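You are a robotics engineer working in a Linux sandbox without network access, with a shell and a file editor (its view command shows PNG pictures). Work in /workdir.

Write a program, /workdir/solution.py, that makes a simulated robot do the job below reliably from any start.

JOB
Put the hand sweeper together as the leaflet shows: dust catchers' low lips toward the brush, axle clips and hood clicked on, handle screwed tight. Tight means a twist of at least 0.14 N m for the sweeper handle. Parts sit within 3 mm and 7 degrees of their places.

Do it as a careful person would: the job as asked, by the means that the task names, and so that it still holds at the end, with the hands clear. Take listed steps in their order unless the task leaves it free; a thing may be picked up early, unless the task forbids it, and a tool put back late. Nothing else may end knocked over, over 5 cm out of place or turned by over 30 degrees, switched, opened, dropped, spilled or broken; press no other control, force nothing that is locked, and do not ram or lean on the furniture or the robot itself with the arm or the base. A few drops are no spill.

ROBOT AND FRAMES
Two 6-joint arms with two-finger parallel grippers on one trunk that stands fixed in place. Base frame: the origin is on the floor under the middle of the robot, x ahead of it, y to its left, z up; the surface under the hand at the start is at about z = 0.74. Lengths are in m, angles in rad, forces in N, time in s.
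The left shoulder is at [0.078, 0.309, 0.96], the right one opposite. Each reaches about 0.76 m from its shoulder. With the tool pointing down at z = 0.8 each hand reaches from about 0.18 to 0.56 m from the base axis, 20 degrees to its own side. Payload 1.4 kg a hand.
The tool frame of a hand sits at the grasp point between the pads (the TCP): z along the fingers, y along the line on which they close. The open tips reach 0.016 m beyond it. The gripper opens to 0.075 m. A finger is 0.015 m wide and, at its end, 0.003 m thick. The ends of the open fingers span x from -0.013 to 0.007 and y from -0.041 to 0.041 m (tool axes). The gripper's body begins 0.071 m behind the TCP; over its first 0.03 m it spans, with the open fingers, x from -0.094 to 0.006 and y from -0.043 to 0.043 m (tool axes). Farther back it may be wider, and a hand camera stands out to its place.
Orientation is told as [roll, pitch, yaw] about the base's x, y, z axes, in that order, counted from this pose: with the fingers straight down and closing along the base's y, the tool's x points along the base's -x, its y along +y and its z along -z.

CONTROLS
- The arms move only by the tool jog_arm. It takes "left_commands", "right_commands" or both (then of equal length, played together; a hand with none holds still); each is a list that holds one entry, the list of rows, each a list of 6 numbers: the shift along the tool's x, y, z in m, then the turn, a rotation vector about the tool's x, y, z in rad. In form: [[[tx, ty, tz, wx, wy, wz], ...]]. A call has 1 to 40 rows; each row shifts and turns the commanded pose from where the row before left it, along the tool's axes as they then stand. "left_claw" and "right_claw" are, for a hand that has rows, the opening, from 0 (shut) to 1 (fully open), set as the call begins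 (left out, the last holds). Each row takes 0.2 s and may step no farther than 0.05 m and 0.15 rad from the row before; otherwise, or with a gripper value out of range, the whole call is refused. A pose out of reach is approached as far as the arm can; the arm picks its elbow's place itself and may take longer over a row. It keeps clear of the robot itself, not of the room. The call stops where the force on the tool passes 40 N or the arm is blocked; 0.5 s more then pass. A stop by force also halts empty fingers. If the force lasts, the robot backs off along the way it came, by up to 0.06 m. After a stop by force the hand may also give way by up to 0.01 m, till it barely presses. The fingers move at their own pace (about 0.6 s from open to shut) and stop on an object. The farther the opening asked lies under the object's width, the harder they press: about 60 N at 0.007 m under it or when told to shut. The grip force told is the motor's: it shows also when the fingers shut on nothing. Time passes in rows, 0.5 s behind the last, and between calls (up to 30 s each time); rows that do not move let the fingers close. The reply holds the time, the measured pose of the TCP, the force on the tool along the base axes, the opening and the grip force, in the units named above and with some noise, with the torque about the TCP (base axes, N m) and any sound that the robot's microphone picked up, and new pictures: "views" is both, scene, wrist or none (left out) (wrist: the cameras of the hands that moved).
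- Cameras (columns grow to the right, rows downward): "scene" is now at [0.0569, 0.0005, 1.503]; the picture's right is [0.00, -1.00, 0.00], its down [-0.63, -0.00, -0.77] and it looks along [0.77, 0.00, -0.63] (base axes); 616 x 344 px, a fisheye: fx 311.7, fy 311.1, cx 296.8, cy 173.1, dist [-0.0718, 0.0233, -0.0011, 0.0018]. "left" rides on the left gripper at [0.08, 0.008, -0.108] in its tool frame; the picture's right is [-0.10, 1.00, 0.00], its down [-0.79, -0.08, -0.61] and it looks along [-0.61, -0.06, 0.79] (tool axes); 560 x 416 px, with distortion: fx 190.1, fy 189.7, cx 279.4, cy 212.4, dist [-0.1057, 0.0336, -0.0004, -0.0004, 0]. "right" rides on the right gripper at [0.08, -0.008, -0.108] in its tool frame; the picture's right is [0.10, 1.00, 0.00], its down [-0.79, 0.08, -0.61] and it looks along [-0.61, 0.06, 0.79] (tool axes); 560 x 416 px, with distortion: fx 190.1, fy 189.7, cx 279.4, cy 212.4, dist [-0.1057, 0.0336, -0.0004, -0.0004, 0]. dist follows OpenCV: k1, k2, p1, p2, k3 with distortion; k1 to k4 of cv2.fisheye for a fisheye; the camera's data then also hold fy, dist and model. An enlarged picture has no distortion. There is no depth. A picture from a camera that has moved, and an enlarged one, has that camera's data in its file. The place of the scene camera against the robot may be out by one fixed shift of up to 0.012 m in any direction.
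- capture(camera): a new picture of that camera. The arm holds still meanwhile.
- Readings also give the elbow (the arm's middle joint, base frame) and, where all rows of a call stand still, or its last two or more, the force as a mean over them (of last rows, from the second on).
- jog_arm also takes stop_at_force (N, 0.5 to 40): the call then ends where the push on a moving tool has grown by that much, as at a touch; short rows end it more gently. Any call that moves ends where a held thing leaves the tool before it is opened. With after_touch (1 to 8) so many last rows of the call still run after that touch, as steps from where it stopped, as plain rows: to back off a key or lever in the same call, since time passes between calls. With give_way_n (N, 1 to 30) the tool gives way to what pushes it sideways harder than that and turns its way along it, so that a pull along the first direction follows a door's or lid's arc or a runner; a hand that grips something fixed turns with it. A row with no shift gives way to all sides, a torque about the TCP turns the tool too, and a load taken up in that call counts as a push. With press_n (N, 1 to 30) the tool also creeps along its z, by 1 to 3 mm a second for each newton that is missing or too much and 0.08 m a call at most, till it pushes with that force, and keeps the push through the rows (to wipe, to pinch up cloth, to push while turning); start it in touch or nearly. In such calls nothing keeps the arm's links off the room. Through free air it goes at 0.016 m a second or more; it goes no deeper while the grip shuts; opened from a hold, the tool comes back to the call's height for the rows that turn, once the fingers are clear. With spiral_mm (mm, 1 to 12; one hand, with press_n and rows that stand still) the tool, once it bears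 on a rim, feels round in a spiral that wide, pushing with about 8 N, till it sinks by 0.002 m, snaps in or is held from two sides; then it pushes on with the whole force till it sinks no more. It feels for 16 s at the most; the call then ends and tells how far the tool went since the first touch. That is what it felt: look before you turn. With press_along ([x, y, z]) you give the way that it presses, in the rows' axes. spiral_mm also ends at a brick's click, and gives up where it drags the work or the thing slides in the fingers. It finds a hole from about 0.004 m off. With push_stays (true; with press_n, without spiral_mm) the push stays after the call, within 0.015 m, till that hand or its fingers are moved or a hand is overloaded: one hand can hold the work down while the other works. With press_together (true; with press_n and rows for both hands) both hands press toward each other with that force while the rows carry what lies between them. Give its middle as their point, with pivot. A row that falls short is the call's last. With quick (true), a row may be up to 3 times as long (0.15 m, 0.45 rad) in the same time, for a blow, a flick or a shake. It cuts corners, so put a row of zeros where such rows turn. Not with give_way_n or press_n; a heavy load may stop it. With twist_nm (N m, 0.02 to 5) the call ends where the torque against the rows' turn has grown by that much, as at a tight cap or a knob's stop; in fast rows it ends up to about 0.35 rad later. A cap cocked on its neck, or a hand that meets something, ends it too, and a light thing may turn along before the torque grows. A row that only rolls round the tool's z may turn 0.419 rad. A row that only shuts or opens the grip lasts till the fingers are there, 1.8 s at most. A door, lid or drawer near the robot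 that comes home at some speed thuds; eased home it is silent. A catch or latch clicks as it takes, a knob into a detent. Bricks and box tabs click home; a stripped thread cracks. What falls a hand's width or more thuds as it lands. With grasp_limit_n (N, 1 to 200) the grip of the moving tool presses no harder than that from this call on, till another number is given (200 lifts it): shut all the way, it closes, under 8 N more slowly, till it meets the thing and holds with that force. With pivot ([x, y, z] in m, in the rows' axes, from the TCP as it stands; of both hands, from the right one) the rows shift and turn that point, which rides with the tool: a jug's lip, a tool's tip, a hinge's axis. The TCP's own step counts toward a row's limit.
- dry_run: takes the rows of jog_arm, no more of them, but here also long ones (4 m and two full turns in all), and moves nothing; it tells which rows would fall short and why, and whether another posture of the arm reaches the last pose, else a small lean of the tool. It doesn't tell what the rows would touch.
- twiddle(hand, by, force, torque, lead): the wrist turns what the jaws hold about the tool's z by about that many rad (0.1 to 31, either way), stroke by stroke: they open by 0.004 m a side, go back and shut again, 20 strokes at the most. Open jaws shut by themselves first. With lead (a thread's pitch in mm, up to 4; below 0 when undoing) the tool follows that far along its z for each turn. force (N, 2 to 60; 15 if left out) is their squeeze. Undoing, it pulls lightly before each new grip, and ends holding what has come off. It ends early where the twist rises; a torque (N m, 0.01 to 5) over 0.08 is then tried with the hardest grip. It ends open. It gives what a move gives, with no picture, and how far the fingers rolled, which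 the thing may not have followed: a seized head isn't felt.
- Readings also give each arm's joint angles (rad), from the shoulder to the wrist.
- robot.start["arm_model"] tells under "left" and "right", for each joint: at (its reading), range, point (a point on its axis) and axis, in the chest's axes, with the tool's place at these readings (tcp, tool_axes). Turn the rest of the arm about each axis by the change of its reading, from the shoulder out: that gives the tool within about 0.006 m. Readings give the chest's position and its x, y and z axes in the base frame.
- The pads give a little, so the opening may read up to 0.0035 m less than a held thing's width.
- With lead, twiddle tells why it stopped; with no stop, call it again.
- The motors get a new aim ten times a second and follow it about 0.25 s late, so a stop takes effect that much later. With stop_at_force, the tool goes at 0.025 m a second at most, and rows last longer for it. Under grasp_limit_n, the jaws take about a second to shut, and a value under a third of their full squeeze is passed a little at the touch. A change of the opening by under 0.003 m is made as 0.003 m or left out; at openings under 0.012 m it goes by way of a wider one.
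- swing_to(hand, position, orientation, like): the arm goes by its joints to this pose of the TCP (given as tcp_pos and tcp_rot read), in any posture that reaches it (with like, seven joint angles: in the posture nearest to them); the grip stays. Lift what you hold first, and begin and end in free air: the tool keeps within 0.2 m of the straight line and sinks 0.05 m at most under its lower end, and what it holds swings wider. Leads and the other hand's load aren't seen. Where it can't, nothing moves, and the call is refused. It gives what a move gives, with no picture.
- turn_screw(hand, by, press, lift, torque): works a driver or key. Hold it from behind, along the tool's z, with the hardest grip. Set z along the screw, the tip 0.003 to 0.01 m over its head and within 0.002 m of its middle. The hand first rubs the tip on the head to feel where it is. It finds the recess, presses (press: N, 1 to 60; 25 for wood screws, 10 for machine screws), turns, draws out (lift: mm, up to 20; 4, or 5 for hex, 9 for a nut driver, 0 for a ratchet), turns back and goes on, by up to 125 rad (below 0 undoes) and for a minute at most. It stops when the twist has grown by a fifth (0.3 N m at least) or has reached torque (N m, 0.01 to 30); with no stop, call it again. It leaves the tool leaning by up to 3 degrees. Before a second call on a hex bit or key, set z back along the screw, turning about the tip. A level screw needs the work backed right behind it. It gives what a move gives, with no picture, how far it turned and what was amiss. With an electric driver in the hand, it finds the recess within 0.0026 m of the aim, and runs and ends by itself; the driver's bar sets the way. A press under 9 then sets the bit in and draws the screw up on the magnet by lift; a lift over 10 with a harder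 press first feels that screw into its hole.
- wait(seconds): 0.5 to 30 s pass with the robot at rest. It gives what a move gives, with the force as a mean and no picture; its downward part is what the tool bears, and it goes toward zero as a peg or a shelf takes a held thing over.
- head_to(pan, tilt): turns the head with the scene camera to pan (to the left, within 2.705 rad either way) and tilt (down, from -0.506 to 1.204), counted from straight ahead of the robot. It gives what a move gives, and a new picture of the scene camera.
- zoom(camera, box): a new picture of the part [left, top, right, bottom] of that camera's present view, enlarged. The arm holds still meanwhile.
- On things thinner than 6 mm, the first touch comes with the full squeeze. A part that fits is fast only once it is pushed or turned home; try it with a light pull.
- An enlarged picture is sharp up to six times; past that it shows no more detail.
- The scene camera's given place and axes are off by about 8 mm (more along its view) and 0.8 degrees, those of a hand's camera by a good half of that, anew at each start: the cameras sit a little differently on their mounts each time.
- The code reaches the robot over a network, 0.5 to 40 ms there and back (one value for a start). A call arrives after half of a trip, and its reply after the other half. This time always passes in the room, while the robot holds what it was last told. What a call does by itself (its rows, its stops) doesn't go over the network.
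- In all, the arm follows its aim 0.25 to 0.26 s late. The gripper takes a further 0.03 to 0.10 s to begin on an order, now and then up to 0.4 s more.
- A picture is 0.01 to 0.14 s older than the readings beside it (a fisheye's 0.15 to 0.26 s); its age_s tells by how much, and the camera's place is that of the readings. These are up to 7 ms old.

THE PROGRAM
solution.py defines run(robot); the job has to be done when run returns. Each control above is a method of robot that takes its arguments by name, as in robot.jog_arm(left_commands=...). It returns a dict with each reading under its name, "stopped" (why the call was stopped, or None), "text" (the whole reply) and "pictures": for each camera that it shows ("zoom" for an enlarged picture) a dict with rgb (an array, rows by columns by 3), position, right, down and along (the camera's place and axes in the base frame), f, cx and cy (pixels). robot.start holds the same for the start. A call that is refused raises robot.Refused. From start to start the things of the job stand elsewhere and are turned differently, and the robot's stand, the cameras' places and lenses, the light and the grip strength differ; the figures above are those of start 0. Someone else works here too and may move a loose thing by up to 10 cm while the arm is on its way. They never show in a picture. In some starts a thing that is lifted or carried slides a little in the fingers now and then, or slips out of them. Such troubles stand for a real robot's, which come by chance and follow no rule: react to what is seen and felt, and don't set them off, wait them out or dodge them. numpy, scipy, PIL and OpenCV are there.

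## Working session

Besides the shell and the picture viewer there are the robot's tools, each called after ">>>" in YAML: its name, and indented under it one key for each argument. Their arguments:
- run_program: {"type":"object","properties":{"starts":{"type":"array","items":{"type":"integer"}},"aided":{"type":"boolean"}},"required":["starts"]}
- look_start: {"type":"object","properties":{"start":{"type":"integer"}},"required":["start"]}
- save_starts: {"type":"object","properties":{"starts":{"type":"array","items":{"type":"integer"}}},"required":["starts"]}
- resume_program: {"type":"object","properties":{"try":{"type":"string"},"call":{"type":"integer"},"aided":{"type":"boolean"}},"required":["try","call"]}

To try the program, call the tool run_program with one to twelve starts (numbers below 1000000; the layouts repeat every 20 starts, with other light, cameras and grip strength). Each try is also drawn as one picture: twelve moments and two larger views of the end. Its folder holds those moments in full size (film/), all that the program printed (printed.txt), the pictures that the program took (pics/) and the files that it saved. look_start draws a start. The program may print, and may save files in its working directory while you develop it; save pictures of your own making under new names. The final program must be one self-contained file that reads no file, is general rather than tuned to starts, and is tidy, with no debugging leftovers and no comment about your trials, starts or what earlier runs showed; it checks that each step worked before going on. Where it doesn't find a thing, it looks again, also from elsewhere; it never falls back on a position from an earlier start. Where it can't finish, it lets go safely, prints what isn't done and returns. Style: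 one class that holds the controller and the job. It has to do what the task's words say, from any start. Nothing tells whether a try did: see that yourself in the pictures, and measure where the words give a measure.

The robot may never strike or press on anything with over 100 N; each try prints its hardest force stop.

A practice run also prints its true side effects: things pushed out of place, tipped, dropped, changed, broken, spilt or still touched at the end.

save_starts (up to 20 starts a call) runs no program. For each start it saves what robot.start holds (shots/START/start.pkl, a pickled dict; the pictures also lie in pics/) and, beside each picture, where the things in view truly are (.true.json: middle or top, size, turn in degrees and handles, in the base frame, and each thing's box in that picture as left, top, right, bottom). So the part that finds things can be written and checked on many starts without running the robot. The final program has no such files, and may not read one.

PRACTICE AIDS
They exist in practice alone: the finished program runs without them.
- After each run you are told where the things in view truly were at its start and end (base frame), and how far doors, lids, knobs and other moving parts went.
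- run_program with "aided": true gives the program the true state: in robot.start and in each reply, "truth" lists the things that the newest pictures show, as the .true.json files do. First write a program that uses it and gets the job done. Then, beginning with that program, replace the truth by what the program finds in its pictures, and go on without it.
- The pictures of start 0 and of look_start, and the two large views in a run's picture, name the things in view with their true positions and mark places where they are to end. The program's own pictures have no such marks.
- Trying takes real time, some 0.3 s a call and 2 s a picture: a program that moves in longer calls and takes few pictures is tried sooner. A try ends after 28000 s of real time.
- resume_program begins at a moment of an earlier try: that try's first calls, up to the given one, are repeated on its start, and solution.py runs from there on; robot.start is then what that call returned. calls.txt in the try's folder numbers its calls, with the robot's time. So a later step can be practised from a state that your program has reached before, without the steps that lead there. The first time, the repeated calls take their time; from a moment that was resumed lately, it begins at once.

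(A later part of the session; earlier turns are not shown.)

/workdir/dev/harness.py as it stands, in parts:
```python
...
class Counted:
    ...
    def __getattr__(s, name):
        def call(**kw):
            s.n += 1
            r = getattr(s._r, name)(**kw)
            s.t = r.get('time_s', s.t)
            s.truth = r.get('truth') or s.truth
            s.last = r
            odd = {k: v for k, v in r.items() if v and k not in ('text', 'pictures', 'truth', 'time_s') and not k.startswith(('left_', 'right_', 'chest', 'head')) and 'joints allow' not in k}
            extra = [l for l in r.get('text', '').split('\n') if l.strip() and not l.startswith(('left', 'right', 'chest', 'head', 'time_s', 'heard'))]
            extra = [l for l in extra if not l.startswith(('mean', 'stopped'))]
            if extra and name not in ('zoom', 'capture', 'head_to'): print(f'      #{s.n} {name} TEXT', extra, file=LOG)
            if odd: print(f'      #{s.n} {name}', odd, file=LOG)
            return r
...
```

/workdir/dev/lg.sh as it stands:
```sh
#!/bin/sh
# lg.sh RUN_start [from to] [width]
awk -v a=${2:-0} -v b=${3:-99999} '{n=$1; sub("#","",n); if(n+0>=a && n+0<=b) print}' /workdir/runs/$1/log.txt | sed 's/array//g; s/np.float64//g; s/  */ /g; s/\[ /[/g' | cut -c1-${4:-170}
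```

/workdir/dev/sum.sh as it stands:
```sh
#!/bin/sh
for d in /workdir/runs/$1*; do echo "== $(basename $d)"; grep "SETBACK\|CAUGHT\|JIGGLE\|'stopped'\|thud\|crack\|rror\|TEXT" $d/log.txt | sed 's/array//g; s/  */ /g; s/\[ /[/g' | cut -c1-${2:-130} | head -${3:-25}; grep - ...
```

>>> run_program:
  starts: [21,22,26,27,28,29,30,32,34,35,37,38]

```text
start 21: the program ran to its end; ended at 529 s after 363 calls; force stops 0; side effects: none; picture: runs/033_start21/film.png
truly, at the start (base frame, m): brush roller middle [0.352, -0.117, 0.769], turned 0.0 degrees; sweeper wheel middle [0.362, 0.238, 0.769], turned 0.0 degrees; sweeper wheel middle [0.362, 0.178, 0.769], turned 0.0 degrees; sweeper wheel middle [0.362, 0.118, 0.769], turned 0.0 degrees; sweeper wheel middle [0.362, 0.058, 0.769], turned 0.0 degrees; brush comb middle [0.417, -0.117, 0.769], turned -90.0 degrees; brush comb middle [0.457, -0.117, 0.769], turned -90.0 degrees; dust catcher middle [0.321, 0.41, 0.772], turned -112.0 degrees; dust catcher middle [0.422, 0.423, 0.772], turned -90.0 degrees; axle clip middle [0.507, -0.097, 0.768], turned 0.0 degrees; axle clip middle [0.557, -0.097, 0.768], turned 0.0 degrees; sweeper hood middle [0.544, 0.423, 0.777], turned -90.0 degrees; sweeper handle middle [0.597, -0.217, 0.82], turned -90.0 degrees; sweeper work board middle [0.472, 0.148, 0.756], turned -90.0 degrees; sweeper frame middle [0.512, 0.148, 0.766], turned -90.0 degrees
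truly, at the end (base frame, m): brush roller middle [0.351, -0.117, 0.769], turned 0.0 degrees; sweeper wheel middle [0.547, 0.241, 0.77], turned 0.0 degrees; sweeper wheel middle [0.476, 0.241, 0.77], turned 0.0 degrees; sweeper wheel middle [0.547, 0.054, 0.77], turned 180.0 degrees; sweeper wheel middle [0.431, 0.006, 0.769], turned -60.0 degrees; brush comb middle [0.417, -0.117, 0.769], turned -90.0 degrees; brush comb middle [0.457, -0.117, 0.769], turned -90.0 degrees; dust catcher middle [0.321, 0.41, 0.772], turned -112.0 degrees; dust catcher middle [0.422, 0.423, 0.772], turned -90.0 degrees; axle clip middle [0.507, -0.097, 0.768], turned 0.0 degrees; axle clip middle [0.557, -0.097, 0.768], turned 0.0 degrees; sweeper hood middle [0.544, 0.423, 0.777], turned -90.0 degrees; sweeper handle middle [0.597, -0.217, 0.82], turned -90.0 degrees; sweeper frame middle [0.511, 0.148, 0.766], turned -90.0 degrees; sweeper work board middle [0.472, 0.148, 0.756], turned -90.0 degrees; staff t-shirt middle [0.769, 0.254, 0.786], its own corners (two of the hem, then the upper outer ends) [[0.671, 0.296, 0.742], [0.702, 0.278, 0.741], [0.671, 0.215, 0.771], [0.673, 0.228, 0.744]], the middle of its top edge [0.827, 0.233, 0.819], 12% lying open
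gave up

start 22: the program ran to its end; ended at 1067 s after 800 calls; force stops 0; side effects: sweeper hood is still touched; picture: runs/033_start22/film.png
truly, at the start (base frame, m): brush roller middle [0.402, -0.117, 0.769], turned 0.0 degrees; sweeper wheel middle [0.411, 0.238, 0.769], turned 0.0 degrees; sweeper wheel middle [0.412, 0.178, 0.769], turned 0.0 degrees; sweeper wheel middle [0.412, 0.118, 0.769], turned 0.0 degrees; sweeper wheel middle [0.412, 0.058, 0.769], turned 0.0 degrees; brush comb middle [0.467, -0.117, 0.769], turned -90.0 degrees; brush comb middle [0.507, -0.117, 0.769], turned -90.0 degrees; dust catcher middle [0.4, 0.423, 0.772], turned -90.0 degrees; dust catcher middle [0.472, 0.423, 0.772], turned -90.0 degrees; axle clip middle [0.566, -0.064, 0.759], turned -24.0 degrees; axle clip middle [0.661, -0.092, 0.753], turned -168.0 degrees; sweeper hood middle [0.594, 0.423, 0.777], turned -90.0 degrees; sweeper handle middle [0.647, -0.217, 0.82], turned -90.0 degrees; sweeper work board middle [0.522, 0.148, 0.756], turned -90.0 degrees; sweeper frame middle [0.562, 0.148, 0.766], turned -90.0 degrees
truly, at the end (base frame, m): sweeper hood middle [0.526, 0.165, 0.816], turned -88.0 degrees; sweeper handle middle [0.647, -0.216, 0.82], turned -90.0 degrees; sweeper frame middle [0.524, 0.166, 0.783], turned -88.0 degrees; sweeper work board middle [0.522, 0.149, 0.756], turned -90.0 degrees; staff t-shirt middle [0.818, 0.255, 0.786], its own corners (two of the hem, then the upper outer ends) [[0.721, 0.296, 0.742], [0.752, 0.279, 0.741], [0.721, 0.215, 0.771], [0.723, 0.229, 0.744]], the middle of its top edge [0.877, 0.233, 0.819], 12% lying open
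gave up

start 26: the program ran to its end; ended at 490 s after 329 calls; force stops 0; side effects: none; picture: runs/033_start26/film.png
truly, at the start (base frame, m): brush roller middle [0.352, -0.117, 0.769], turned 0.0 degrees; sweeper wheel middle [0.361, 0.238, 0.769], turned 0.0 degrees; sweeper wheel middle [0.362, 0.178, 0.769], turned 0.0 degrees; sweeper wheel middle [0.362, 0.118, 0.769], turned 0.0 degrees; sweeper wheel middle [0.362, 0.058, 0.769], turned 0.0 degrees; brush comb middle [0.417, -0.117, 0.769], turned -90.0 degrees; brush comb middle [0.457, -0.117, 0.769], turned -90.0 degrees; dust catcher middle [0.338, 0.497, 0.772], turned -100.0 degrees; dust catcher middle [0.422, 0.423, 0.772], turned -90.0 degrees; axle clip middle [0.507, -0.097, 0.768], turned 0.0 degrees; axle clip middle [0.59, -0.037, 0.754], turned -137.0 degrees; sweeper hood middle [0.544, 0.423, 0.777], turned -90.0 degrees; sweeper handle middle [0.597, -0.217, 0.82], turned -90.0 degrees; sweeper work board middle [0.472, 0.148, 0.756], turned -90.0 degrees; sweeper frame middle [0.512, 0.148, 0.766], turned -90.0 degrees
truly, at the end (base frame, m): brush roller middle [0.369, 0.014, 0.789], turned 177.0 degrees; sweeper wheel middle [0.403, 0.107, 0.793], turned 9.0 degrees; sweeper wheel middle [0.332, 0.107, 0.787], turned 54.0 degrees; sweeper wheel middle [0.406, -0.079, 0.789], turned 2.0 degrees; sweeper wheel middle [0.334, -0.08, 0.782], turned 3.0 degrees; brush comb middle [0.417, -0.117, 0.769], turned -90.0 degrees; brush comb middle [0.457, -0.117, 0.769], turned -90.0 degrees; dust catcher middle [0.338, 0.497, 0.772], turned -100.0 degrees; dust catcher middle [0.422, 0.423, 0.772], turned -90.0 degrees; axle clip middle [0.366, 0.094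, 0.808], turned 91.0 degrees; axle clip middle [0.369, -0.068, 0.804], turned 91.0 degrees; sweeper hood middle [0.544, 0.423, 0.777], turned -90.0 degrees; sweeper handle middle [0.597, -0.217, 0.82], turned -90.0 degrees; sweeper frame middle [0.37, 0.014, 0.784], turned -89.0 degrees
Not done: brush comb, brush comb, handle, hood, dust catcher, dust catcher, axle clip (the axle clip is not where it was).

start 27: the program ran to its end; ended at 823 s after 549 calls; force stops 0; side effects: none; picture: runs/033_start27/film.png
truly, at the start (base frame, m): brush roller middle [0.352, -0.167, 0.769], turned 0.0 degrees; sweeper wheel middle [0.362, 0.188, 0.769], turned 0.0 degrees; sweeper wheel middle [0.362, 0.128, 0.769], turned 0.0 degrees; sweeper wheel middle [0.362, 0.068, 0.769], turned 0.0 degrees; sweeper wheel middle [0.362, 0.008, 0.769], turned 0.0 degrees; brush comb middle [0.417, -0.167, 0.769], turned -90.0 degrees; brush comb middle [0.457, -0.167, 0.769], turned -90.0 degrees; dust catcher middle [0.332, 0.329, 0.772], turned -103.0 degrees; dust catcher middle [0.422, 0.373, 0.772], turned -90.0 degrees; axle clip middle [0.507, -0.147, 0.768], turned 0.0 degrees; axle clip middle [0.582, -0.153, 0.753], turned 46.0 degrees; sweeper hood middle [0.544, 0.373, 0.777], turned -90.0 degrees; sweeper handle middle [0.597, -0.267, 0.82], turned -90.0 degrees; sweeper work board middle [0.472, 0.098, 0.756], turned -90.0 degrees; sweeper frame middle [0.512, 0.098, 0.766], turned -90.0 degrees
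truly, at the end (base frame, m): brush roller middle [0.513, 0.098, 0.77], turned 0.0 degrees; sweeper wheel middle [0.549, 0.192, 0.77], turned 0.0 degrees; sweeper wheel middle [0.476, 0.191, 0.77], turned -180.0 degrees; sweeper wheel middle [0.476, 0.003, 0.77], turned 0.0 degrees; sweeper wheel middle [0.549, 0.004, 0.77], turned 0.0 degrees; brush comb middle [0.384, 0.105, 0.762], turned -91.0 degrees; brush comb middle [0.393, 0.1, 0.761], turned -90.0 degrees; dust catcher middle [0.563, 0.097, 0.776], turned 91.0 degrees; dust catcher middle [0.461, 0.098, 0.776], turned -90.0 degrees; axle clip middle [0.513, 0.179, 0.788], turned -90.0 degrees; axle clip middle [0.513, 0.017, 0.788], turned -90.0 degrees; sweeper hood middle [0.544, 0.373, 0.777], turned -90.0 degrees; sweeper handle middle [0.597, -0.267, 0.82], turned -90.0 degrees; sweeper work board middle [0.472, 0.098, 0.756], turned -90.0 degrees; sweeper frame middle [0.513, 0.098, 0.766], turned -90.0 degrees; staff t-shirt middle [0.769, 0.204, 0.786], its own corners (two of the hem, then the upper outer ends) [[0.671, 0.246, 0.742], [0.702, 0.228, 0.741], [0.671, 0.165, 0.771], [0.673, 0.178, 0.744]], the middle of its top edge [0.827, 0.183, 0.819], 12% lying open
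gave up

start 28: the program ran to its end; ended at 902 s after 567 calls; force stops 0; side effects: none; picture: runs/033_start28/film.png
truly, at the start (base frame, m): brush roller middle [0.352, -0.117, 0.769], turned 0.0 degrees; sweeper wheel middle [0.361, 0.238, 0.769], turned 0.0 degrees; sweeper wheel middle [0.362, 0.178, 0.769], turned 0.0 degrees; sweeper wheel middle [0.362, 0.118, 0.769], turned 0.0 degrees; sweeper wheel middle [0.362, 0.058, 0.769], turned 0.0 degrees; brush comb middle [0.417, -0.117, 0.769], turned -90.0 degrees; brush comb middle [0.457, -0.117, 0.769], turned -90.0 degrees; dust catcher middle [0.322, 0.378, 0.772], turned -104.0 degrees; dust catcher middle [0.415, 0.454, 0.772], turned 92.0 degrees; axle clip middle [0.564, -0.134, 0.759], turned 45.0 degrees; axle clip middle [0.619, 0.034, 0.753], turned -8.0 degrees; sweeper hood middle [0.544, 0.423, 0.777], turned -90.0 degrees; sweeper handle middle [0.597, -0.217, 0.82], turned -90.0 degrees; sweeper work board middle [0.472, 0.148, 0.756], turned -90.0 degrees; sweeper frame middle [0.512, 0.148, 0.766], turned -90.0 degrees
truly, at the end (base frame, m): brush roller middle [0.512, 0.147, 0.77], turned 0.0 degrees; sweeper wheel middle [0.549, 0.242, 0.77], turned 180.0 degrees; sweeper wheel middle [0.477, 0.242, 0.77], turned 0.0 degrees; sweeper wheel middle [0.548, 0.054, 0.77], turned 0.0 degrees; sweeper wheel middle [0.476, 0.054, 0.77], turned 0.0 degrees; dust catcher middle [0.461, 0.149, 0.776], turned -90.0 degrees; dust catcher middle [0.563, 0.149, 0.776], turned 90.0 degrees; axle clip middle [0.513, 0.229, 0.788], turned -90.0 degrees; axle clip middle [0.512, 0.067, 0.788], turned -90.0 degrees; sweeper hood middle [0.512, 0.148, 0.799],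 turned -90.0 degrees; sweeper handle middle [0.512, 0.148, 0.883], turned -60.0 degrees
The sweeper is put together.

start 29: the program ran to its end; ended at 910 s after 594 calls; force stops 0; side effects: none; picture: runs/033_start29/film.png
truly, at the start (base frame, m): brush roller middle [0.352, -0.117, 0.769], turned 0.0 degrees; sweeper wheel middle [0.361, 0.238, 0.769], turned 0.0 degrees; sweeper wheel middle [0.362, 0.178, 0.769], turned 0.0 degrees; sweeper wheel middle [0.362, 0.118, 0.769], turned 0.0 degrees; sweeper wheel middle [0.362, 0.058, 0.769], turned 0.0 degrees; brush comb middle [0.417, -0.117, 0.769], turned -90.0 degrees; brush comb middle [0.457, -0.117, 0.769], turned -90.0 degrees; dust catcher middle [0.326, 0.475, 0.772], turned -75.0 degrees; dust catcher middle [0.422, 0.423, 0.772], turned -90.0 degrees; axle clip middle [0.507, -0.097, 0.768], turned 0.0 degrees; axle clip middle [0.615, -0.076, 0.753], turned -33.0 degrees; sweeper hood middle [0.544, 0.423, 0.777], turned -90.0 degrees; sweeper handle middle [0.597, -0.217, 0.82], turned -90.0 degrees; sweeper work board middle [0.472, 0.148, 0.756], turned -90.0 degrees; sweeper frame middle [0.512, 0.148, 0.766], turned -90.0 degrees
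truly, at the end (base frame, m): dust catcher middle [0.562, 0.147, 0.776], turned 90.0 degrees; dust catcher middle [0.462, 0.148, 0.776], turned -90.0 degrees; sweeper hood middle [0.512, 0.148, 0.799], turned -90.0 degrees; sweeper handle middle [0.512, 0.148, 0.883], turned -46.0 degrees
The sweeper is put together.

start 30: the program ran to its end; ended at 727 s after 467 calls; force stops 0; side effects: none; picture: runs/033_start30/film.png
truly, at the start (base frame, m): brush roller middle [0.302, -0.167, 0.769], turned 0.0 degrees; sweeper wheel middle [0.312, 0.188, 0.769], turned 0.0 degrees; sweeper wheel middle [0.312, 0.128, 0.769], turned 0.0 degrees; sweeper wheel middle [0.312, 0.068, 0.769], turned 0.0 degrees; sweeper wheel middle [0.312, 0.008, 0.769], turned 0.0 degrees; brush comb middle [0.367, -0.167, 0.769], turned -90.0 degrees; brush comb middle [0.407, -0.167, 0.769], turned -90.0 degrees; dust catcher middle [0.3, 0.373, 0.772], turned -90.0 degrees; dust catcher middle [0.372, 0.373, 0.772], turned -90.0 degrees; axle clip middle [0.457, -0.147, 0.768], turned 0.0 degrees; axle clip middle [0.434, -0.042, 0.753], turned 89.0 degrees; sweeper hood middle [0.494, 0.373, 0.777], turned -90.0 degrees; sweeper handle middle [0.547, -0.267, 0.82], turned -90.0 degrees; sweeper work board middle [0.422, 0.098, 0.756], turned -90.0 degrees; sweeper frame middle [0.462, 0.098, 0.766], turned -90.0 degrees; hand sweeper leaflet middle [0.748, -0.197, 0.873], turned -81.0 degrees
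truly, at the end (base frame, m): brush roller middle [0.461, 0.098, 0.77], turned 0.0 degrees; sweeper wheel middle [0.498, 0.193, 0.77], turned 0.0 degrees; sweeper wheel middle [0.425, 0.193, 0.77], turned 180.0 degrees; sweeper wheel middle [0.498, 0.005, 0.77], turned 0.0 degrees; sweeper wheel middle [0.425, 0.005, 0.77], turned 0.0 degrees; dust catcher middle [0.512, 0.1, 0.776], turned 90.0 degrees; dust catcher middle [0.411, 0.098, 0.776], turned -90.0 degrees; axle clip middle [0.461, 0.018, 0.788], turned -90.0 degrees; axle clip middle [0.461, 0.18, 0.788], turned -90.0 degrees; sweeper hood middle [0.461, 0.099, 0.799], turned -90.0 degrees; sweeper handle middle [0.461, 0.099, 0.883], turned -89.0 degrees
The sweeper is put together.

start 32: the program ran to its end; ended at 384 s after 211 calls; force stops 0; side effects: none; picture: runs/033_start32/film.png
truly, at the start (base frame, m): brush roller middle [0.302, -0.117, 0.769], turned 0.0 degrees; sweeper wheel middle [0.311, 0.238, 0.769], turned 0.0 degrees; sweeper wheel middle [0.312, 0.178, 0.769], turned 0.0 degrees; sweeper wheel middle [0.312, 0.118, 0.769], turned 0.0 degrees; sweeper wheel middle [0.312, 0.058, 0.769], turned 0.0 degrees; brush comb middle [0.367, -0.117, 0.769], turned -90.0 degrees; brush comb middle [0.407, -0.117, 0.769], turned -90.0 degrees; dust catcher middle [0.289, 0.507, 0.772], turned -92.0 degrees; dust catcher middle [0.372, 0.423, 0.772], turned -90.0 degrees; axle clip middle [0.258, -0.01, 0.75], turned -180.0 degrees; axle clip middle [0.507, -0.097, 0.768], turned 0.0 degrees; sweeper hood middle [0.494, 0.423, 0.777], turned -90.0 degrees; sweeper handle middle [0.547, -0.217, 0.82], turned -90.0 degrees; sweeper work board middle [0.422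, 0.148, 0.756], turned -90.0 degrees; sweeper frame middle [0.462, 0.148, 0.766], turned -90.0 degrees; hand sweeper leaflet middle [0.72, -0.101, 0.873], turned -85.0 degrees
truly, at the end (base frame, m): brush roller middle [0.462, 0.148, 0.77], turned 0.0 degrees; sweeper wheel middle [0.498, 0.241, 0.77], turned 0.0 degrees; sweeper wheel middle [0.426, 0.242, 0.77], turned -1.0 degrees; sweeper wheel middle [0.498, 0.054, 0.77], turned 0.0 degrees; sweeper wheel middle [0.426, 0.054, 0.77], turned 0.0 degrees; brush comb middle [0.367, -0.117, 0.769], turned -90.0 degrees; brush comb middle [0.407, -0.117, 0.769], turned -90.0 degrees; dust catcher middle [0.289, 0.507, 0.772], turned -92.0 degrees; dust catcher middle [0.372, 0.423, 0.772], turned -90.0 degrees; axle clip middle [0.258, -0.01, 0.75], turned -180.0 degrees; axle clip middle [0.462, 0.229, 0.788], turned -90.0 degrees; sweeper hood middle [0.494, 0.423, 0.777], turned -90.0 degrees; sweeper handle middle [0.547, -0.217, 0.82], turned -90.0 degrees; sweeper work board middle [0.422, 0.148, 0.756], turned -90.0 degrees; sweeper frame middle [0.462, 0.148, 0.766], turned -90.0 degrees
gave up

start 34: the program ran to its end; ended at 805 s after 515 calls; force stops 0; side effects: none; picture: runs/033_start34/film.png
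truly, at the start (base frame, m): brush roller middle [0.352, -0.117, 0.769], turned 0.0 degrees; sweeper wheel middle [0.361, 0.238, 0.769], turned 0.0 degrees; sweeper wheel middle [0.362, 0.178, 0.769], turned 0.0 degrees; sweeper wheel middle [0.362, 0.118, 0.769], turned 0.0 degrees; sweeper wheel middle [0.362, 0.058, 0.769], turned 0.0 degrees; brush comb middle [0.417, -0.117, 0.769], turned -90.0 degrees; brush comb middle [0.457, -0.117, 0.769], turned -90.0 degrees; dust catcher middle [0.323, 0.364, 0.772], turned 69.0 degrees; dust catcher middle [0.422, 0.423, 0.772], turned -90.0 degrees; axle clip middle [0.525, -0.048, 0.759], turned 17.0 degrees; axle clip middle [0.615, -0.057, 0.753], turned 2.0 degrees; sweeper hood middle [0.542, 0.484, 0.777], turned 88.0 degrees; sweeper handle middle [0.597, -0.217, 0.82], turned -90.0 degrees; sweeper work board middle [0.472, 0.148, 0.756], turned -90.0 degrees; sweeper frame middle [0.512, 0.148, 0.766], turned -90.0 degrees
truly, at the end (base frame, m): axle clip middle [0.512, 0.068, 0.788], turned 90.0 degrees; axle clip middle [0.513, 0.23, 0.788], turned -90.0 degrees; sweeper hood middle [0.513, 0.149, 0.799], turned 90.0 degrees; sweeper handle middle [0.513, 0.149, 0.883], turned -46.0 degrees
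The sweeper is put together.

start 35: the program ran to its end; ended at 808 s after 532 calls; force stops 0; side effects: none; picture: runs/033_start35/film.png
truly, at the start (base frame, m): brush roller middle [0.302, -0.167, 0.769], turned 0.0 degrees; sweeper wheel middle [0.312, 0.188, 0.769], turned 0.0 degrees; sweeper wheel middle [0.312, 0.128, 0.769], turned 0.0 degrees; sweeper wheel middle [0.312, 0.068, 0.769], turned 0.0 degrees; sweeper wheel middle [0.312, 0.008, 0.769], turned 0.0 degrees; brush comb middle [0.367, -0.167, 0.769], turned -90.0 degrees; brush comb middle [0.407, -0.167, 0.769], turned -90.0 degrees; dust catcher middle [0.256, 0.306, 0.771], turned -84.0 degrees; dust catcher middle [0.372, 0.373, 0.772], turned -90.0 degrees; axle clip middle [0.569, -0.132, 0.753], turned 175.0 degrees; axle clip middle [0.484, -0.105, 0.757], turned -176.0 degrees; sweeper hood middle [0.494, 0.373, 0.777], turned -90.0 degrees; sweeper handle middle [0.547, -0.267, 0.82], turned -90.0 degrees; sweeper work board middle [0.422, 0.098, 0.756], turned -90.0 degrees; sweeper frame middle [0.462, 0.098, 0.766], turned -90.0 degrees
truly, at the end (base frame, m): dust catcher middle [0.411, 0.098, 0.776], turned -90.0 degrees; dust catcher middle [0.513, 0.097, 0.776], turned 90.0 degrees; sweeper hood middle [0.462, 0.098, 0.799], turned -90.0 degrees; sweeper handle middle [0.305, -0.036, 0.762], turned -92.0 degrees
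Not done: handle (the left arm stopped: row 1 (row 1: the arm would meet the robot's body; short by 0.009 m and 0.0 rad)).

start 37: the program ran to its end; ended at 538 s after 473 calls; force stops 0; side effects: none; picture: runs/033_start37/film.png
truly, at the start (base frame, m): brush roller middle [0.302, -0.117, 0.769], turned 0.0 degrees; sweeper wheel middle [0.312, 0.238, 0.769], turned 0.0 degrees; sweeper wheel middle [0.312, 0.178, 0.769], turned 0.0 degrees; sweeper wheel middle [0.312, 0.118, 0.769], turned 0.0 degrees; sweeper wheel middle [0.312, 0.058, 0.769], turned 0.0 degrees; brush comb middle [0.367, -0.117, 0.769], turned -90.0 degrees; brush comb middle [0.407, -0.117, 0.769], turned -90.0 degrees; dust catcher middle [0.255, 0.5, 0.771], turned -105.0 degrees; dust catcher middle [0.372, 0.423, 0.772], turned -90.0 degrees; axle clip middle [0.48, -0.13, 0.753], turned 31.0 degrees; axle clip middle [0.507, -0.097, 0.768], turned 0.0 degrees; sweeper hood middle [0.494, 0.423, 0.777], turned -90.0 degrees; sweeper handle middle [0.547, -0.217, 0.82], turned -90.0 degrees; sweeper work board middle [0.422, 0.148, 0.756], turned -90.0 degrees; sweeper frame middle [0.462, 0.148, 0.766], turned -90.0 degrees; hand sweeper leaflet middle [0.745, -0.132, 0.873], turned -86.0 degrees
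truly, at the end (base frame, m): brush roller middle [0.45, 0.257, 0.795], turned 22.0 degrees; sweeper wheel middle [0.477, 0.351, 0.816], turned 32.0 degrees; sweeper wheel middle [0.406, 0.345, 0.815], turned 28.0 degrees; sweeper wheel middle [0.493, 0.169, 0.775], turned 43.0 degrees; sweeper wheel middle [0.422, 0.163, 0.773], turned 36.0 degrees; brush comb middle [0.367, -0.117, 0.769], turned -90.0 degrees; brush comb middle [0.407, -0.117, 0.769], turned -90.0 degrees; dust catcher middle [0.254, 0.5, 0.771], turned -104.0 degrees; dust catcher middle [0.372, 0.423, 0.772], turned -90.0 degrees; axle clip middle [0.443, 0.333, 0.831], turned -85.0 degrees; axle clip middle [0.507, -0.097, 0.768], turned 0.0 degrees; sweeper hood middle [0.494, 0.423, 0.777], turned -90.0 degrees; sweeper handle middle [0.547, -0.217, 0.82], turned -90.0 degrees
Not done: brush comb, brush comb, handle, hood, dust catcher, dust catcher, axle clip, axle clip (the work board is not in sight).

start 38: the program ran to its end; ended at 763 s after 535 calls; force stops 0; side effects: none; picture: runs/033_start38/film.png
truly, at the start (base frame, m): brush roller middle [0.402, -0.117, 0.769], turned 0.0 degrees; sweeper wheel middle [0.411, 0.238, 0.769], turned 0.0 degrees; sweeper wheel middle [0.412, 0.178, 0.769], turned 0.0 degrees; sweeper wheel middle [0.412, 0.118, 0.769], turned 0.0 degrees; sweeper wheel middle [0.412, 0.058, 0.769], turned 0.0 degrees; brush comb middle [0.467, -0.117, 0.769], turned -90.0 degrees; brush comb middle [0.507, -0.117, 0.769], turned -90.0 degrees; dust catcher middle [0.374, 0.493, 0.772], turned -108.0 degrees; dust catcher middle [0.472, 0.423, 0.772], turned -90.0 degrees; axle clip middle [0.684, -0.043, 0.752], turned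 8.0 degrees; axle clip middle [0.607, -0.097, 0.768], turned 0.0 degrees; sweeper hood middle [0.594, 0.423, 0.777], turned -90.0 degrees; sweeper handle middle [0.647, -0.217, 0.82], turned -90.0 degrees; sweeper work board middle [0.522, 0.148, 0.756], turned -90.0 degrees; sweeper frame middle [0.562, 0.148, 0.766], turned -90.0 degrees
truly, at the end (base frame, m): brush roller middle [0.563, 0.148, 0.77], turned 0.0 degrees; sweeper wheel middle [0.599, 0.242, 0.77], turned -1.0 degrees; sweeper wheel middle [0.527, 0.242, 0.77], turned 0.0 degrees; sweeper wheel middle [0.527, 0.053, 0.77], turned 0.0 degrees; sweeper wheel middle [0.599, 0.054, 0.77], turned 0.0 degrees; brush comb middle [0.588, 0.147, 0.783], turned -90.0 degrees; brush comb middle [0.431, 0.143, 0.763], turned -90.0 degrees; dust catcher middle [0.512, 0.147, 0.776], turned -90.0 degrees; dust catcher middle [0.614, 0.147, 0.776], turned 90.0 degrees; axle clip middle [0.563, 0.067, 0.788], turned -90.0 degrees; axle clip middle [0.563, 0.229, 0.788], turned 90.0 degrees; sweeper hood middle [0.594, 0.423, 0.777], turned -90.0 degrees; sweeper handle middle [0.647, -0.217, 0.82], turned -90.0 degrees
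gave up
```

```bash
cd /workdir; dev/sum.sh 033 150 14
```

```text
== 033_start21
#92 t128 SETBACK the wheel does not sit in its place
#112 t166 JIGGLE wheel [50.19 -97.09 56.96 -0.93 -3.91 0.71] -> [51.28 -97.36 56.17 -1.22 -3.91 0.65] F [-3.5 2. 1.9]
#112 t166 CAUGHT wheel
#131 t187 JIGGLE wheel [49.99 -97.82 57.11 -0.94 -3.7 0.61] -> [50.38 -98.33 56.73 -1.26 -3.99 0.48] F [-2.5 2.7 2.3]
#131 t187 CAUGHT wheel
#151 t209 JIGGLE wheel [51.42 -97.12 56.04 -1.09 -3.55 0.61] -> [52.5 -97.57 55.35 -1.32 -3.67 0.62] F [-1.9 1.4 2. ]
#151 t209 CAUGHT wheel
#175 t233 JIGGLE wheel [49.8 -97.23 56.7 -1.1 -3.61 0.76] -> [52.82 -97.25 55.54 -1.28 -4.25 0.6 ] F [-3.6 1.9 1.1]
#175 t233 CAUGHT wheel
#192 t253 JIGGLE wheel [53.79 -96.28 55.28 -0.98 -3.93 0.79] -> [55.07 -95.65 55.01 -1.17 -4.34 0.65] F [-2.5 1.6 0.8]
#192 t253 CAUGHT wheel
#207 t271 JIGGLE wheel [52.87 -99.82 55.71 -0.82 -3.89 0.52] -> [54.06 -99.28 55.03 -1.39 -4.01 0.56] F [-2.7 2. 2.3]
#207 t271 CAUGHT wheel
#208 t273 SETBACK the wheel catches on the frame
gave up
== 033_start22
#176 t255 JIGGLE axle clip [3.13 80.8 34.08 -0.17 0.63 -179.96] -> [3.38 80.04 34.95 0.09 1.21 179.76] F [-1.3 -0.2 2.5]
#176 t255 CAUGHT axle clip
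#333 t485 SETBACK the fingers missed the axle clip
#410 t618 JIGGLE dust catcher [50.93 -0.02 30.96 -0.15 -0.11 -179.88] -> [52.63 -1.63 29.01 0.1 -0.04 179.85] F [-0.2 -0.3 -0.1]
#412 t626 JIGGLE dust catcher [59.51 -1.8 26.87 0.06 1.4 -179.95] -> [60.71 -1.27 26.79 -0.02 1.8 -179.79] F [-5.9 2.1 1.4]
#412 t626 CAUGHT dust catcher
#470 t706 JIGGLE brush comb [29.78 -2.19 32.1 -0.86 -1.05 0.08] -> [28.57 -3.54 31.58 -1.39 -0.97 0.15] F [-5.4 0.8 1.9]
#470 t706 CAUGHT brush comb
 #531 jog_arm TEXT ['stops so far: 1']
 #531 jog_arm {'stopped': 'stopped in row 2 (left hand): the arm was blocked; the commanded pose is now the measured one', 'heard': 'snap', 'stops so 
#531 t782 SETBACK the left arm stopped: stopped in row 2 (left hand): the arm was blocked; the commanded pose is now the measured one
 #532 jog_arm TEXT ['stops so far: 1']
 #533 jog_arm TEXT ['stops so far: 1']
 #534 swing_to TEXT ['stops so far: 1']
gave up
== 033_start26
#53 t89 JIGGLE wheel [-35.08 93.72 41.14 -0.02 -0.34 0. ] -> [-34.81 93.14 41. -0.26 -0.85 -0.04] F [-4.6 0.7 4. ]
#53 t89 CAUGHT wheel
#181 t278 JIGGLE axle clip [1.99 81.35 34.12 -0.2 0.58 179.84] -> [1.62 81.53 29.47 -0.28 0.48 179.56] F [-4.1 1.5 1.3]
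#193 t293 SETBACK the fingers do not get down to the axle clip
 #227 jog_arm TEXT ['stops so far: 1']
 #227 jog_arm {'stopped': 'stopped in row 3 (right hand): the arm was blocked; the commanded pose is now the measured one', 'heard': 'snap', 'stops so
#227 t350 SETBACK the right arm stopped: stopped in row 3 (right hand): the arm was blocked; the commanded pose is now the measured one
 #228 jog_arm TEXT ['stops so far: 1']
 #229 jog_arm TEXT ['stops so far: 1']
 #230 swing_to TEXT ['stops so far: 1']
 #231 jog_arm TEXT ['stops so far: 1']
 #234 jog_arm TEXT ['stops so far: 1']
 #235 jog_arm TEXT ['stops so far: 1']
 #236 jog_arm TEXT ['stops so far: 1']
Not done: brush comb, brush comb, handle, hood, dust catcher, dust catcher, axle clip (the axle clip is not where it was).
== 033_start27
#93 t128 JIGGLE wheel [37.45 -94.62 39.6 -0.6 -15.1 0.09] -> [37.85 -93.39 39.63 -0.57 -15.63 0.2 ] F [-6.2 3.4 4.6]
#93 t128 CAUGHT wheel
 #279 jog_arm {'stopped': 'stopped in row 4 (left hand): the held thing left the tool; the commanded pose is now the measured one', 'stopped in row 4 
#279 t393 SETBACK the left arm stopped: stopped in row 4 (left hand): the held thing left the tool; the commanded pose is now the measured one
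#305 t431 JIGGLE dust catcher [-54.48 2.28 33.11 0.42 0.51 0.07] -> [-50.28 2.86 32.69 0.72 -0.34 0.19] F [-3.5 0.1 2.5]
#305 t431 CAUGHT dust catcher
#353 t495 JIGGLE brush comb [27.49 3.09 32.04 0.85 -0.1 0.07] -> [27.94 2.76 33.56 1.05 -0.43 -0.11] F [-3.2 -3.1 0.5]
#353 t495 CAUGHT brush comb
#363 t510 JIGGLE brush comb [26.58 1.59 33.02 0.8 -0.51 0.13] -> [28.4 2.43 32.88 1. -0.96 -0.01] F [-1.8 -1. 0.9]
#363 t510 CAUGHT brush comb
#372 t525 JIGGLE brush comb [28.94 2.03 33.34 0.81 -0.53 0.04] -> [29.46 1.95 33.38 0.64 -0.43 -0.18] F [-2.8 -3.8 0.4]
#372 t525 CAUGHT brush comb
#384 t541 JIGGLE brush comb [26.16 2.64 32.85 1.02 -0.39 0.04] -> [26.32 3. 32.6 1.12 -0.5 0.15] F [-3.6 -3.3 0.5]
#384 t541 CAUGHT brush comb
gave up
== 033_start28
#152 t218 SETBACK the fingers do not get down to the axle clip
#175 t262 SETBACK no axle clip is found within reach
#220 t352 JIGGLE axle clip [2.42 80.17 34.8 -0.45 -0.42 -0.12] -> [3.95 79.26 35.63 -0.72 -1.11 -0.33] F [-1.4 0.5 5.2]
#220 t352 CAUGHT axle clip
#241 t375 JIGGLE axle clip [2.61 80.63 34.8 -0.1 -0.55 -0.04] -> [2.82 79.83 35.37 -0.36 -1.02 -0.37] F [-3.2 0.5 4.4]
#241 t375 CAUGHT axle clip
The sweeper is put together.
== 033_start29
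#31 t66 JIGGLE wheel [36.78 93.69 40.81 -0.18 -0.04 0.02] -> [36.53 91.92 40.81 -0.77 -0.29 -0.31] F [-5.3 0.6 2.5]
#31 t66 CAUGHT wheel
#42 t82 JIGGLE wheel [37.01 93.44 40.52 -0.45 -0.32 -0.32] -> [36.84 92.96 40.31 -0.61 -0.56 -0.66] F [-5.1 0.2 4.8]
#42 t82 CAUGHT wheel
#153 t203 SETBACK the fingers do not get down to the brush roller
#200 t273 JIGGLE axle clip [8.63 78.91 33.57 0.55 1.52 179.82] -> [8.31 79.25 34.17 0.52 1.98 179.76] F [-3. 1.1 3.1]
#200 t273 CAUGHT axle clip
 #211 jog_arm TEXT ['stops so far: 1']
 #211 jog_arm {'stopped': 'stopped in row 2 (left hand): the arm was blocked; the commanded pose is now the measured one', 'stops so far': 1, 'stopped
#211 t285 SETBACK the left arm stopped: stopped in row 2 (left hand): the arm was blocked; the commanded pose is now the measured one
 #212 jog_arm TEXT ['stops so far: 1']
 #213 jog_arm TEXT ['stops so far: 1']
 #214 swing_to TEXT ['stops so far: 1']
 #215 jog_arm TEXT ['stops so far: 1']
The sweeper is put together.
== 033_start30
#239 t332 JIGGLE dust catcher [51.33 0.68 33.29 -0.16 0.09 -179.69] -> [50.04 -1.11 25.68 0.25 -0.49 -179.97] F [-4.2 0.6 -0.6]
#265 t372 JIGGLE dust catcher [-49.93 0.48 29.12 0.25 -0.41 -0.14] -> [-48.72 2.58 28.39 0.71 -1.03 -0.15] F [-3.6 -0.7 6.9]
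#265 t372 CAUGHT dust catcher
#277 t390 JIGGLE dust catcher [-51.98 -1.09 28.38 -0.44 0.25 -0.21] -> [-51.23 -0.37 28.06 -0.83 -0.1 -0.2 ] F [-3.5 2.3 5.3]
#277 t390 CAUGHT dust catcher
The sweeper is put together.
== 033_start32
#37 t70 JIGGLE wheel [36.98 93.52 40.86 -0.26 -0.39 0.03] -> [37.26 94.13 41.06 -0.13 -0.89 0.09] F [-4.2 -1. 3.4]
#37 t70 CAUGHT wheel
 #187 jog_arm TEXT ['stops so far: 1']
 #187 jog_arm {'stopped': "stopped in row 23 (right hand): the arm was blocked (arm near the robot's body); the commanded pose is now the measured one
#187 t292 SETBACK the right arm stopped: stopped in row 23 (right hand): the arm was blocked (arm near the robot's body); the commanded pose is now th
 #188 jog_arm TEXT ['stops so far: 1']
 #189 jog_arm TEXT ['stops so far: 1']
 #190 swing_to TEXT ['stops so far: 1']
 #191 jog_arm TEXT ['stops so far: 1']
#191 t307 SETBACK the right arm stopped: row 23 (row 23: the arm would meet the robot's body; short by 0.009 m and 0.07 rad)
 #192 jog_arm TEXT ['stops so far: 1']
 #193 jog_arm TEXT ['stops so far: 1']
 #194 swing_to TEXT ['stops so far: 1']
 #195 jog_arm TEXT ['stops so far: 1']
gave up
== 033_start34
#60 t95 JIGGLE wheel [-35.22 94.29 40.72 -0.15 -0.23 0.08] -> [-35.23 93.28 40.95 -0.48 -0.36 -0.1 ] F [-4.8 0. 4.2]
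#60 t95 CAUGHT wheel
#178 t258 JIGGLE axle clip [2.58 81.22 35.03 0.13 0.76 179.93] -> [3.74 80.39 35.37 0.34 0.89 179.73] F [-1.9 0.2 3.3]
#178 t258 CAUGHT axle clip
#188 t273 JIGGLE axle clip [2.51 80.82 34.05 0.29 0.36 179.85] -> [3.99 79.59 35.13 0.63 1.01 179.41] F [-2.6 0.6 3.1]
#188 t273 CAUGHT axle clip
#198 t288 JIGGLE axle clip [2.77 80.45 34.2 0.38 0.29 179.97] -> [6.27 80.16 35.19 0.4 0.98 179.82] F [-3.7 0.1 4.4]
#198 t288 CAUGHT axle clip
#209 t304 JIGGLE axle clip [1.99 80.83 33.74 0.28 0.62 179.89] -> [1.32 81.2 29.32 0.14 0.15 179.92] F [-3.7 1.5 2.2]
#252 t380 JIGGLE axle clip [1.75 -80.63 31.42 0.04 0.69 179.9 ] -> [2.2 -81.11 29.31 0. 1.03 179.9 ] F [-3.2 -3.3 1.1]
#313 t468 JIGGLE dust catcher [-50.09 2.57 28.55 0.95 -0.4 0.2 ] -> [-49.4 2.35 27.82 1.46 -0.67 0.29] F [-4.4 -0.7 5.4]
#313 t468 CAUGHT dust catcher
The sweeper is put together.
== 033_start35
#164 t243 JIGGLE axle clip [1.12 80.02 33.7 0.4 -0.04 179.93] -> [0.22 80.92 28.53 0.23 0.03 -179.96] F [-3.5 0.1 1.4]
#178 t266 SETBACK the fingers do not get down to the axle clip
#197 t311 SETBACK the axle clip lies otherwise than it seemed
#272 t430 SETBACK the dust catcher lies otherwise than it seemed
#363 t562 JIGGLE brush comb [-21.66 4.12 32.16 1.03 -0.99 0.22] -> [-21.88 2.82 32.07 0.9 -1.1 0.15] F [-2.6 -2.4 1.5]
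#363 t562 CAUGHT brush comb
 #384 jog_arm {'stopped': 'stopped in row 6 (left hand): the held thing left the tool; the commanded pose is now the measured one', 'stopped in row 6 
#384 t592 SETBACK the left arm stopped: stopped in row 6 (left hand): the held thing left the tool; the commanded pose is now the measured one
#408 t634 JIGGLE hood [-0.57 -0. 25.42 0.25 0.11 0.1 ] -> [0.01 1.82 24.61 0.62 -0.15 0.4 ] F [-4.9 1.8 0.4]
#408 t634 CAUGHT hood
 #458 jog_arm {'heard': 'thud'}
#459 t694 SETBACK the handle is not where it was
#523 t796 SETBACK the left arm stopped: row 8 (row 8: the arm would meet the robot's body; short by 0.006 m and 0.0 rad)
Not done: handle (the left arm stopped: row 1 (row 1: the arm would meet the robot's body; short by 0.009 m and 0.0 rad)).
== 033_start37
#55 t93 JIGGLE wheel [-35.31 94.03 40.99 0.2 14.96 0.28] -> [-35. 93.64 40.77 0.05 14.66 0.24] F [-2.7 -0.4 5.6]
#55 t93 CAUGHT wheel
 #178 jog_arm TEXT ['stops so far: 1']
 #178 jog_arm {'stopped': 'stopped in row 2 (left hand): the arm was blocked; the commanded pose is now the measured one', 'stops so far': 1, 'stopped
#178 t250 SETBACK the left arm stopped: stopped in row 2 (left hand): the arm was blocked; the commanded pose is now the measured one
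 #179 jog_arm TEXT ['stops so far: 1']
 #180 jog_arm TEXT ['stops so far: 1']
 #181 swing_to TEXT ['stops so far: 1']
 #182 jog_arm TEXT ['stops so far: 1']
 #184 jog_arm TEXT ['stops so far: 1']
 #185 jog_arm TEXT ['stops so far: 1']
 #186 jog_arm TEXT ['stops so far: 1']
 #187 jog_arm TEXT ['stops so far: 1']
 #188 jog_arm TEXT ['stops so far: 1']
Not done: brush comb, brush comb, handle, hood, dust catcher, dust catcher, axle clip, axle clip (the work board is not in sight).
== 033_start38
#34 t68 JIGGLE wheel [35.54 94.09 39.52 -0.2 0.17 -0.03] -> [35.38 94.3 39.74 -0.14 -0.11 -0.15] F [-5.6 0.9 3.7]
#34 t68 CAUGHT wheel
#188 t279 SETBACK the axle clip lies otherwise than it seemed
#260 t387 JIGGLE axle clip [3.19 -81.99 33.75 0.17 0.98 179.96] -> [2.38 -82.36 33.86 0.39 0.99 179.87] F [-5.6 2.6 2.1]
#260 t387 CAUGHT axle clip
#279 t408 JIGGLE axle clip [3.92 -82.12 34.41 0.7 0.96 -179.89] -> [2.86 -82.72 34.52 1.07 1.09 179.99] F [-4.7 1.8 1.1]
#279 t408 CAUGHT axle clip
#429 t613 JIGGLE brush comb [-24.09 1.05 23.05 -0.52 -0.54 0.69] -> [-24.15 1.7 19.65 -0.17 -0.51 0.52] F [-7.1 1.3 6.9]
#429 t613 CAUGHT brush comb
#441 t632 JIGGLE brush comb [-24.52 1.25 20.04 -0.13 -0.19 0.53] -> [-24.14 1.21 19.75 -0.04 -0.24 0.44] F [-10.4 3.1 7.6]
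#441 t632 CAUGHT brush comb
#462 t658 JIGGLE brush comb [-23.66 2.17 24.8 0.14 -0.58 0.45] -> [-24.02 1.95 19.56 0.13 -0.41 0.38] F [-10.3 2.4 7.6]
#462 t658 CAUGHT brush comb
#481 t683 JIGGLE brush comb [-24.66 -0.04 23.45 -0.43 -0.88 0.38] -> [-23.99 0.52 23.57 -0.39 -1. 0.64] F [-11.7 4.2 8.8]
gave up
```

```bash
cd /workdir && sed -i "s/extra = \[l for l in extra if not l.startswith(('mean', 'stopped'))\]/extra = [l for l in extra if not l.startswith(('mean', 'stopped', 'stops so'))]/; s/and 'joints allow' not in k}/and 'joints allow' not in k and not k.startswith(('stops so', 'stopped in'))}/" dev/harness.py; dev/lg.sh 033_start21 76 112 210
```

```text
#80 t115 look left [(0.78, 622)] at [66.31 -93.65 77.44] surprise [-0.19 0.17 -0.43 0.07 -0.01 -0.02]
#80 t115 frame [40.06 -0.04 -0.07 0. -0.01 -0.02]
#80 t115 load [(0.67, 67)] in frame [35.71 -93.42 56.14 0.59 -0.13 0.05] by [0.07 -0.03 0.01 -0. 0. -0.02] op 12.0
#88 t124 LET GO at [36.5 -94.57 24.01 0.02 -0.43 0.12] F [0.8 -0.9 3.7]
#92 t128 look left [(0.82, 691)] at [65.84 -93.94 65.35] surprise [-0.27 0.07 -0.67 0.04 0.12 0.13]
#92 t128 find wheel [(0.64, 49), (0.42, 52), (0.34, 72), (0.55, 47), (0.34, 48), (0.23, 130), (0.36, 71), (0.29, 77), (0.48, 79), (0.44, 40), (0.39, 60), (0.24, 136), (0.18, 86), (0.23, 73), (0.24, 166), (0.28,
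#92 t128 seat wheel [(0.64, 49), (0.42, 52), (0.34, 72), (0.55, 47)]
#92 t128 SETBACK the wheel does not sit in its place
#92 t128 == checkpoint recover
#94 t138 plan wheel (4.7, 'left', 'put', ([76.03, -94.05, 23.94, 0. , -0.01, -0.02])) cpu 0.1
#94 t138 plan wheel (2.4, 'left', 'put', ([76.03, -94.05, 23.94, 0. , -0.01, -0.02])) cpu 0.1
#94 t138 PICK left wheel [-110.5 -90. 20.5 0. 0. 0. ] tool [0. -30. 0.]
#96 t142 look left [(0.87, 928)] at [-119.12 -89.01 88.37] surprise [-0.54 -0.42 0.81 -0.06 -0.18 -0.13]
#96 t142 refit wheel [(0.78, 50)] [-110.47 -89.94 20.5 -0. -0. -0.01] by [0.03 0.06 -0. -0. -0. -0.01]
#96 t142 find wheel [(0.78, 50)] [-110.47 -89.94 20.5 -0. -0. -0.01]
#98 t144 look left [(0.89, 839)] at [-118.07 -90.09 67.59] surprise [-0.05 0.01 0.31 0.03 0.02 0.08]
#98 t144 refit wheel [(0.7, 64)] [-110.65 -89.91 20.5 -0.01 -0. -0.01] by [-0.18 0.03 0. -0.01 0. -0.01]
#99 t147 GRIP miss [0.93 -0.45 -0.04 0.04 0.1 -0.02]
#102 t150 look left [(0.9, 798)] at [-118.11 -89.73 69.37] surprise [-0.25 0.14 -1.3 0.06 0.12 0.03]
#102 t150 load [(0.77, 73)] in frame [-150.22 -89.75 48.53 -0.17 -0.16 0.32] by [0.29 -0.03 0.7 -0.19 -0. 0.22] op 12.0
#102 t150 plan wheel (3.5, 'left', 'put', ([76.03, -94.05, 23.94, 0. , -0.01, -0.02])) cpu 0.1
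#104 t154 look left [(0.87, 580)] at [67.39 -94.94 92.55] surprise [0.22 1.28 0.8 0.02 0. 0.29]
#104 t154 load [(0.71, 72)] in frame [35.42 -95.09 71.55 -0.68 -0.26 0.28] by [0.1 -0.06 -0.12 -0.14 -0. -0.06] op 12.0
#107 t156 look left [(0.83, 580)] at [70.26 -94.96 81.23] surprise [-0.21 0.15 -0.12 0.01 0. 0.09]
#107 t156 frame [40.04 -0.04 -0.03 0. -0.02 -0.05]
#107 t156 load [(0.64, 71)] in frame [38.48 -94.96 60.24 -0.27 -0.61 0.22] by [-0.02 -0. 0.01 -0.01 -0. 0. ] op 12.0
#112 t166 JIGGLE wheel [50.19 -97.09 56.96 -0.93 -3.91 0.71] -> [51.28 -97.36 56.17 -1.22 -3.91 0.65] F [-3.5 2. 1.9]
#112 t166 CAUGHT wheel
```

```bash
cd /workdir && ls runs/033_start21/ov | grep jpg | sed -n 20,36p | tr '\n' ' '; cat dev/tr2.py
```

```text
0073.jpg 0080.jpg 0092.jpg 0096.jpg 0098.jpg 0102.jpg 0104.jpg 0107.jpg 0118.jpg 0125.jpg 0127.jpg 0135.jpg 0142.jpg 0159.jpg 0166.jpg 0183.jpg 0200.jpg exec(open('/workdir/dev/off.py').read())
tr=pickle.load(open(f'/workdir/runs/{sys.argv[1]}/trace.pkl','rb'))
for t in tr:
    if int(sys.argv[2])<=t[0]<=int(sys.argv[3]):
        G=tool_of(t[1],t[3]);g=gap(G,tool_of(t[1],t[4]))
        print(t[0],t[1][0],t[2],'goal',(G[:3,3]-[0,0,749]).round(1),'miss',g[:3].round(1),'lead',(t[5]*1e3).round(),'F',t[8].round())
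```

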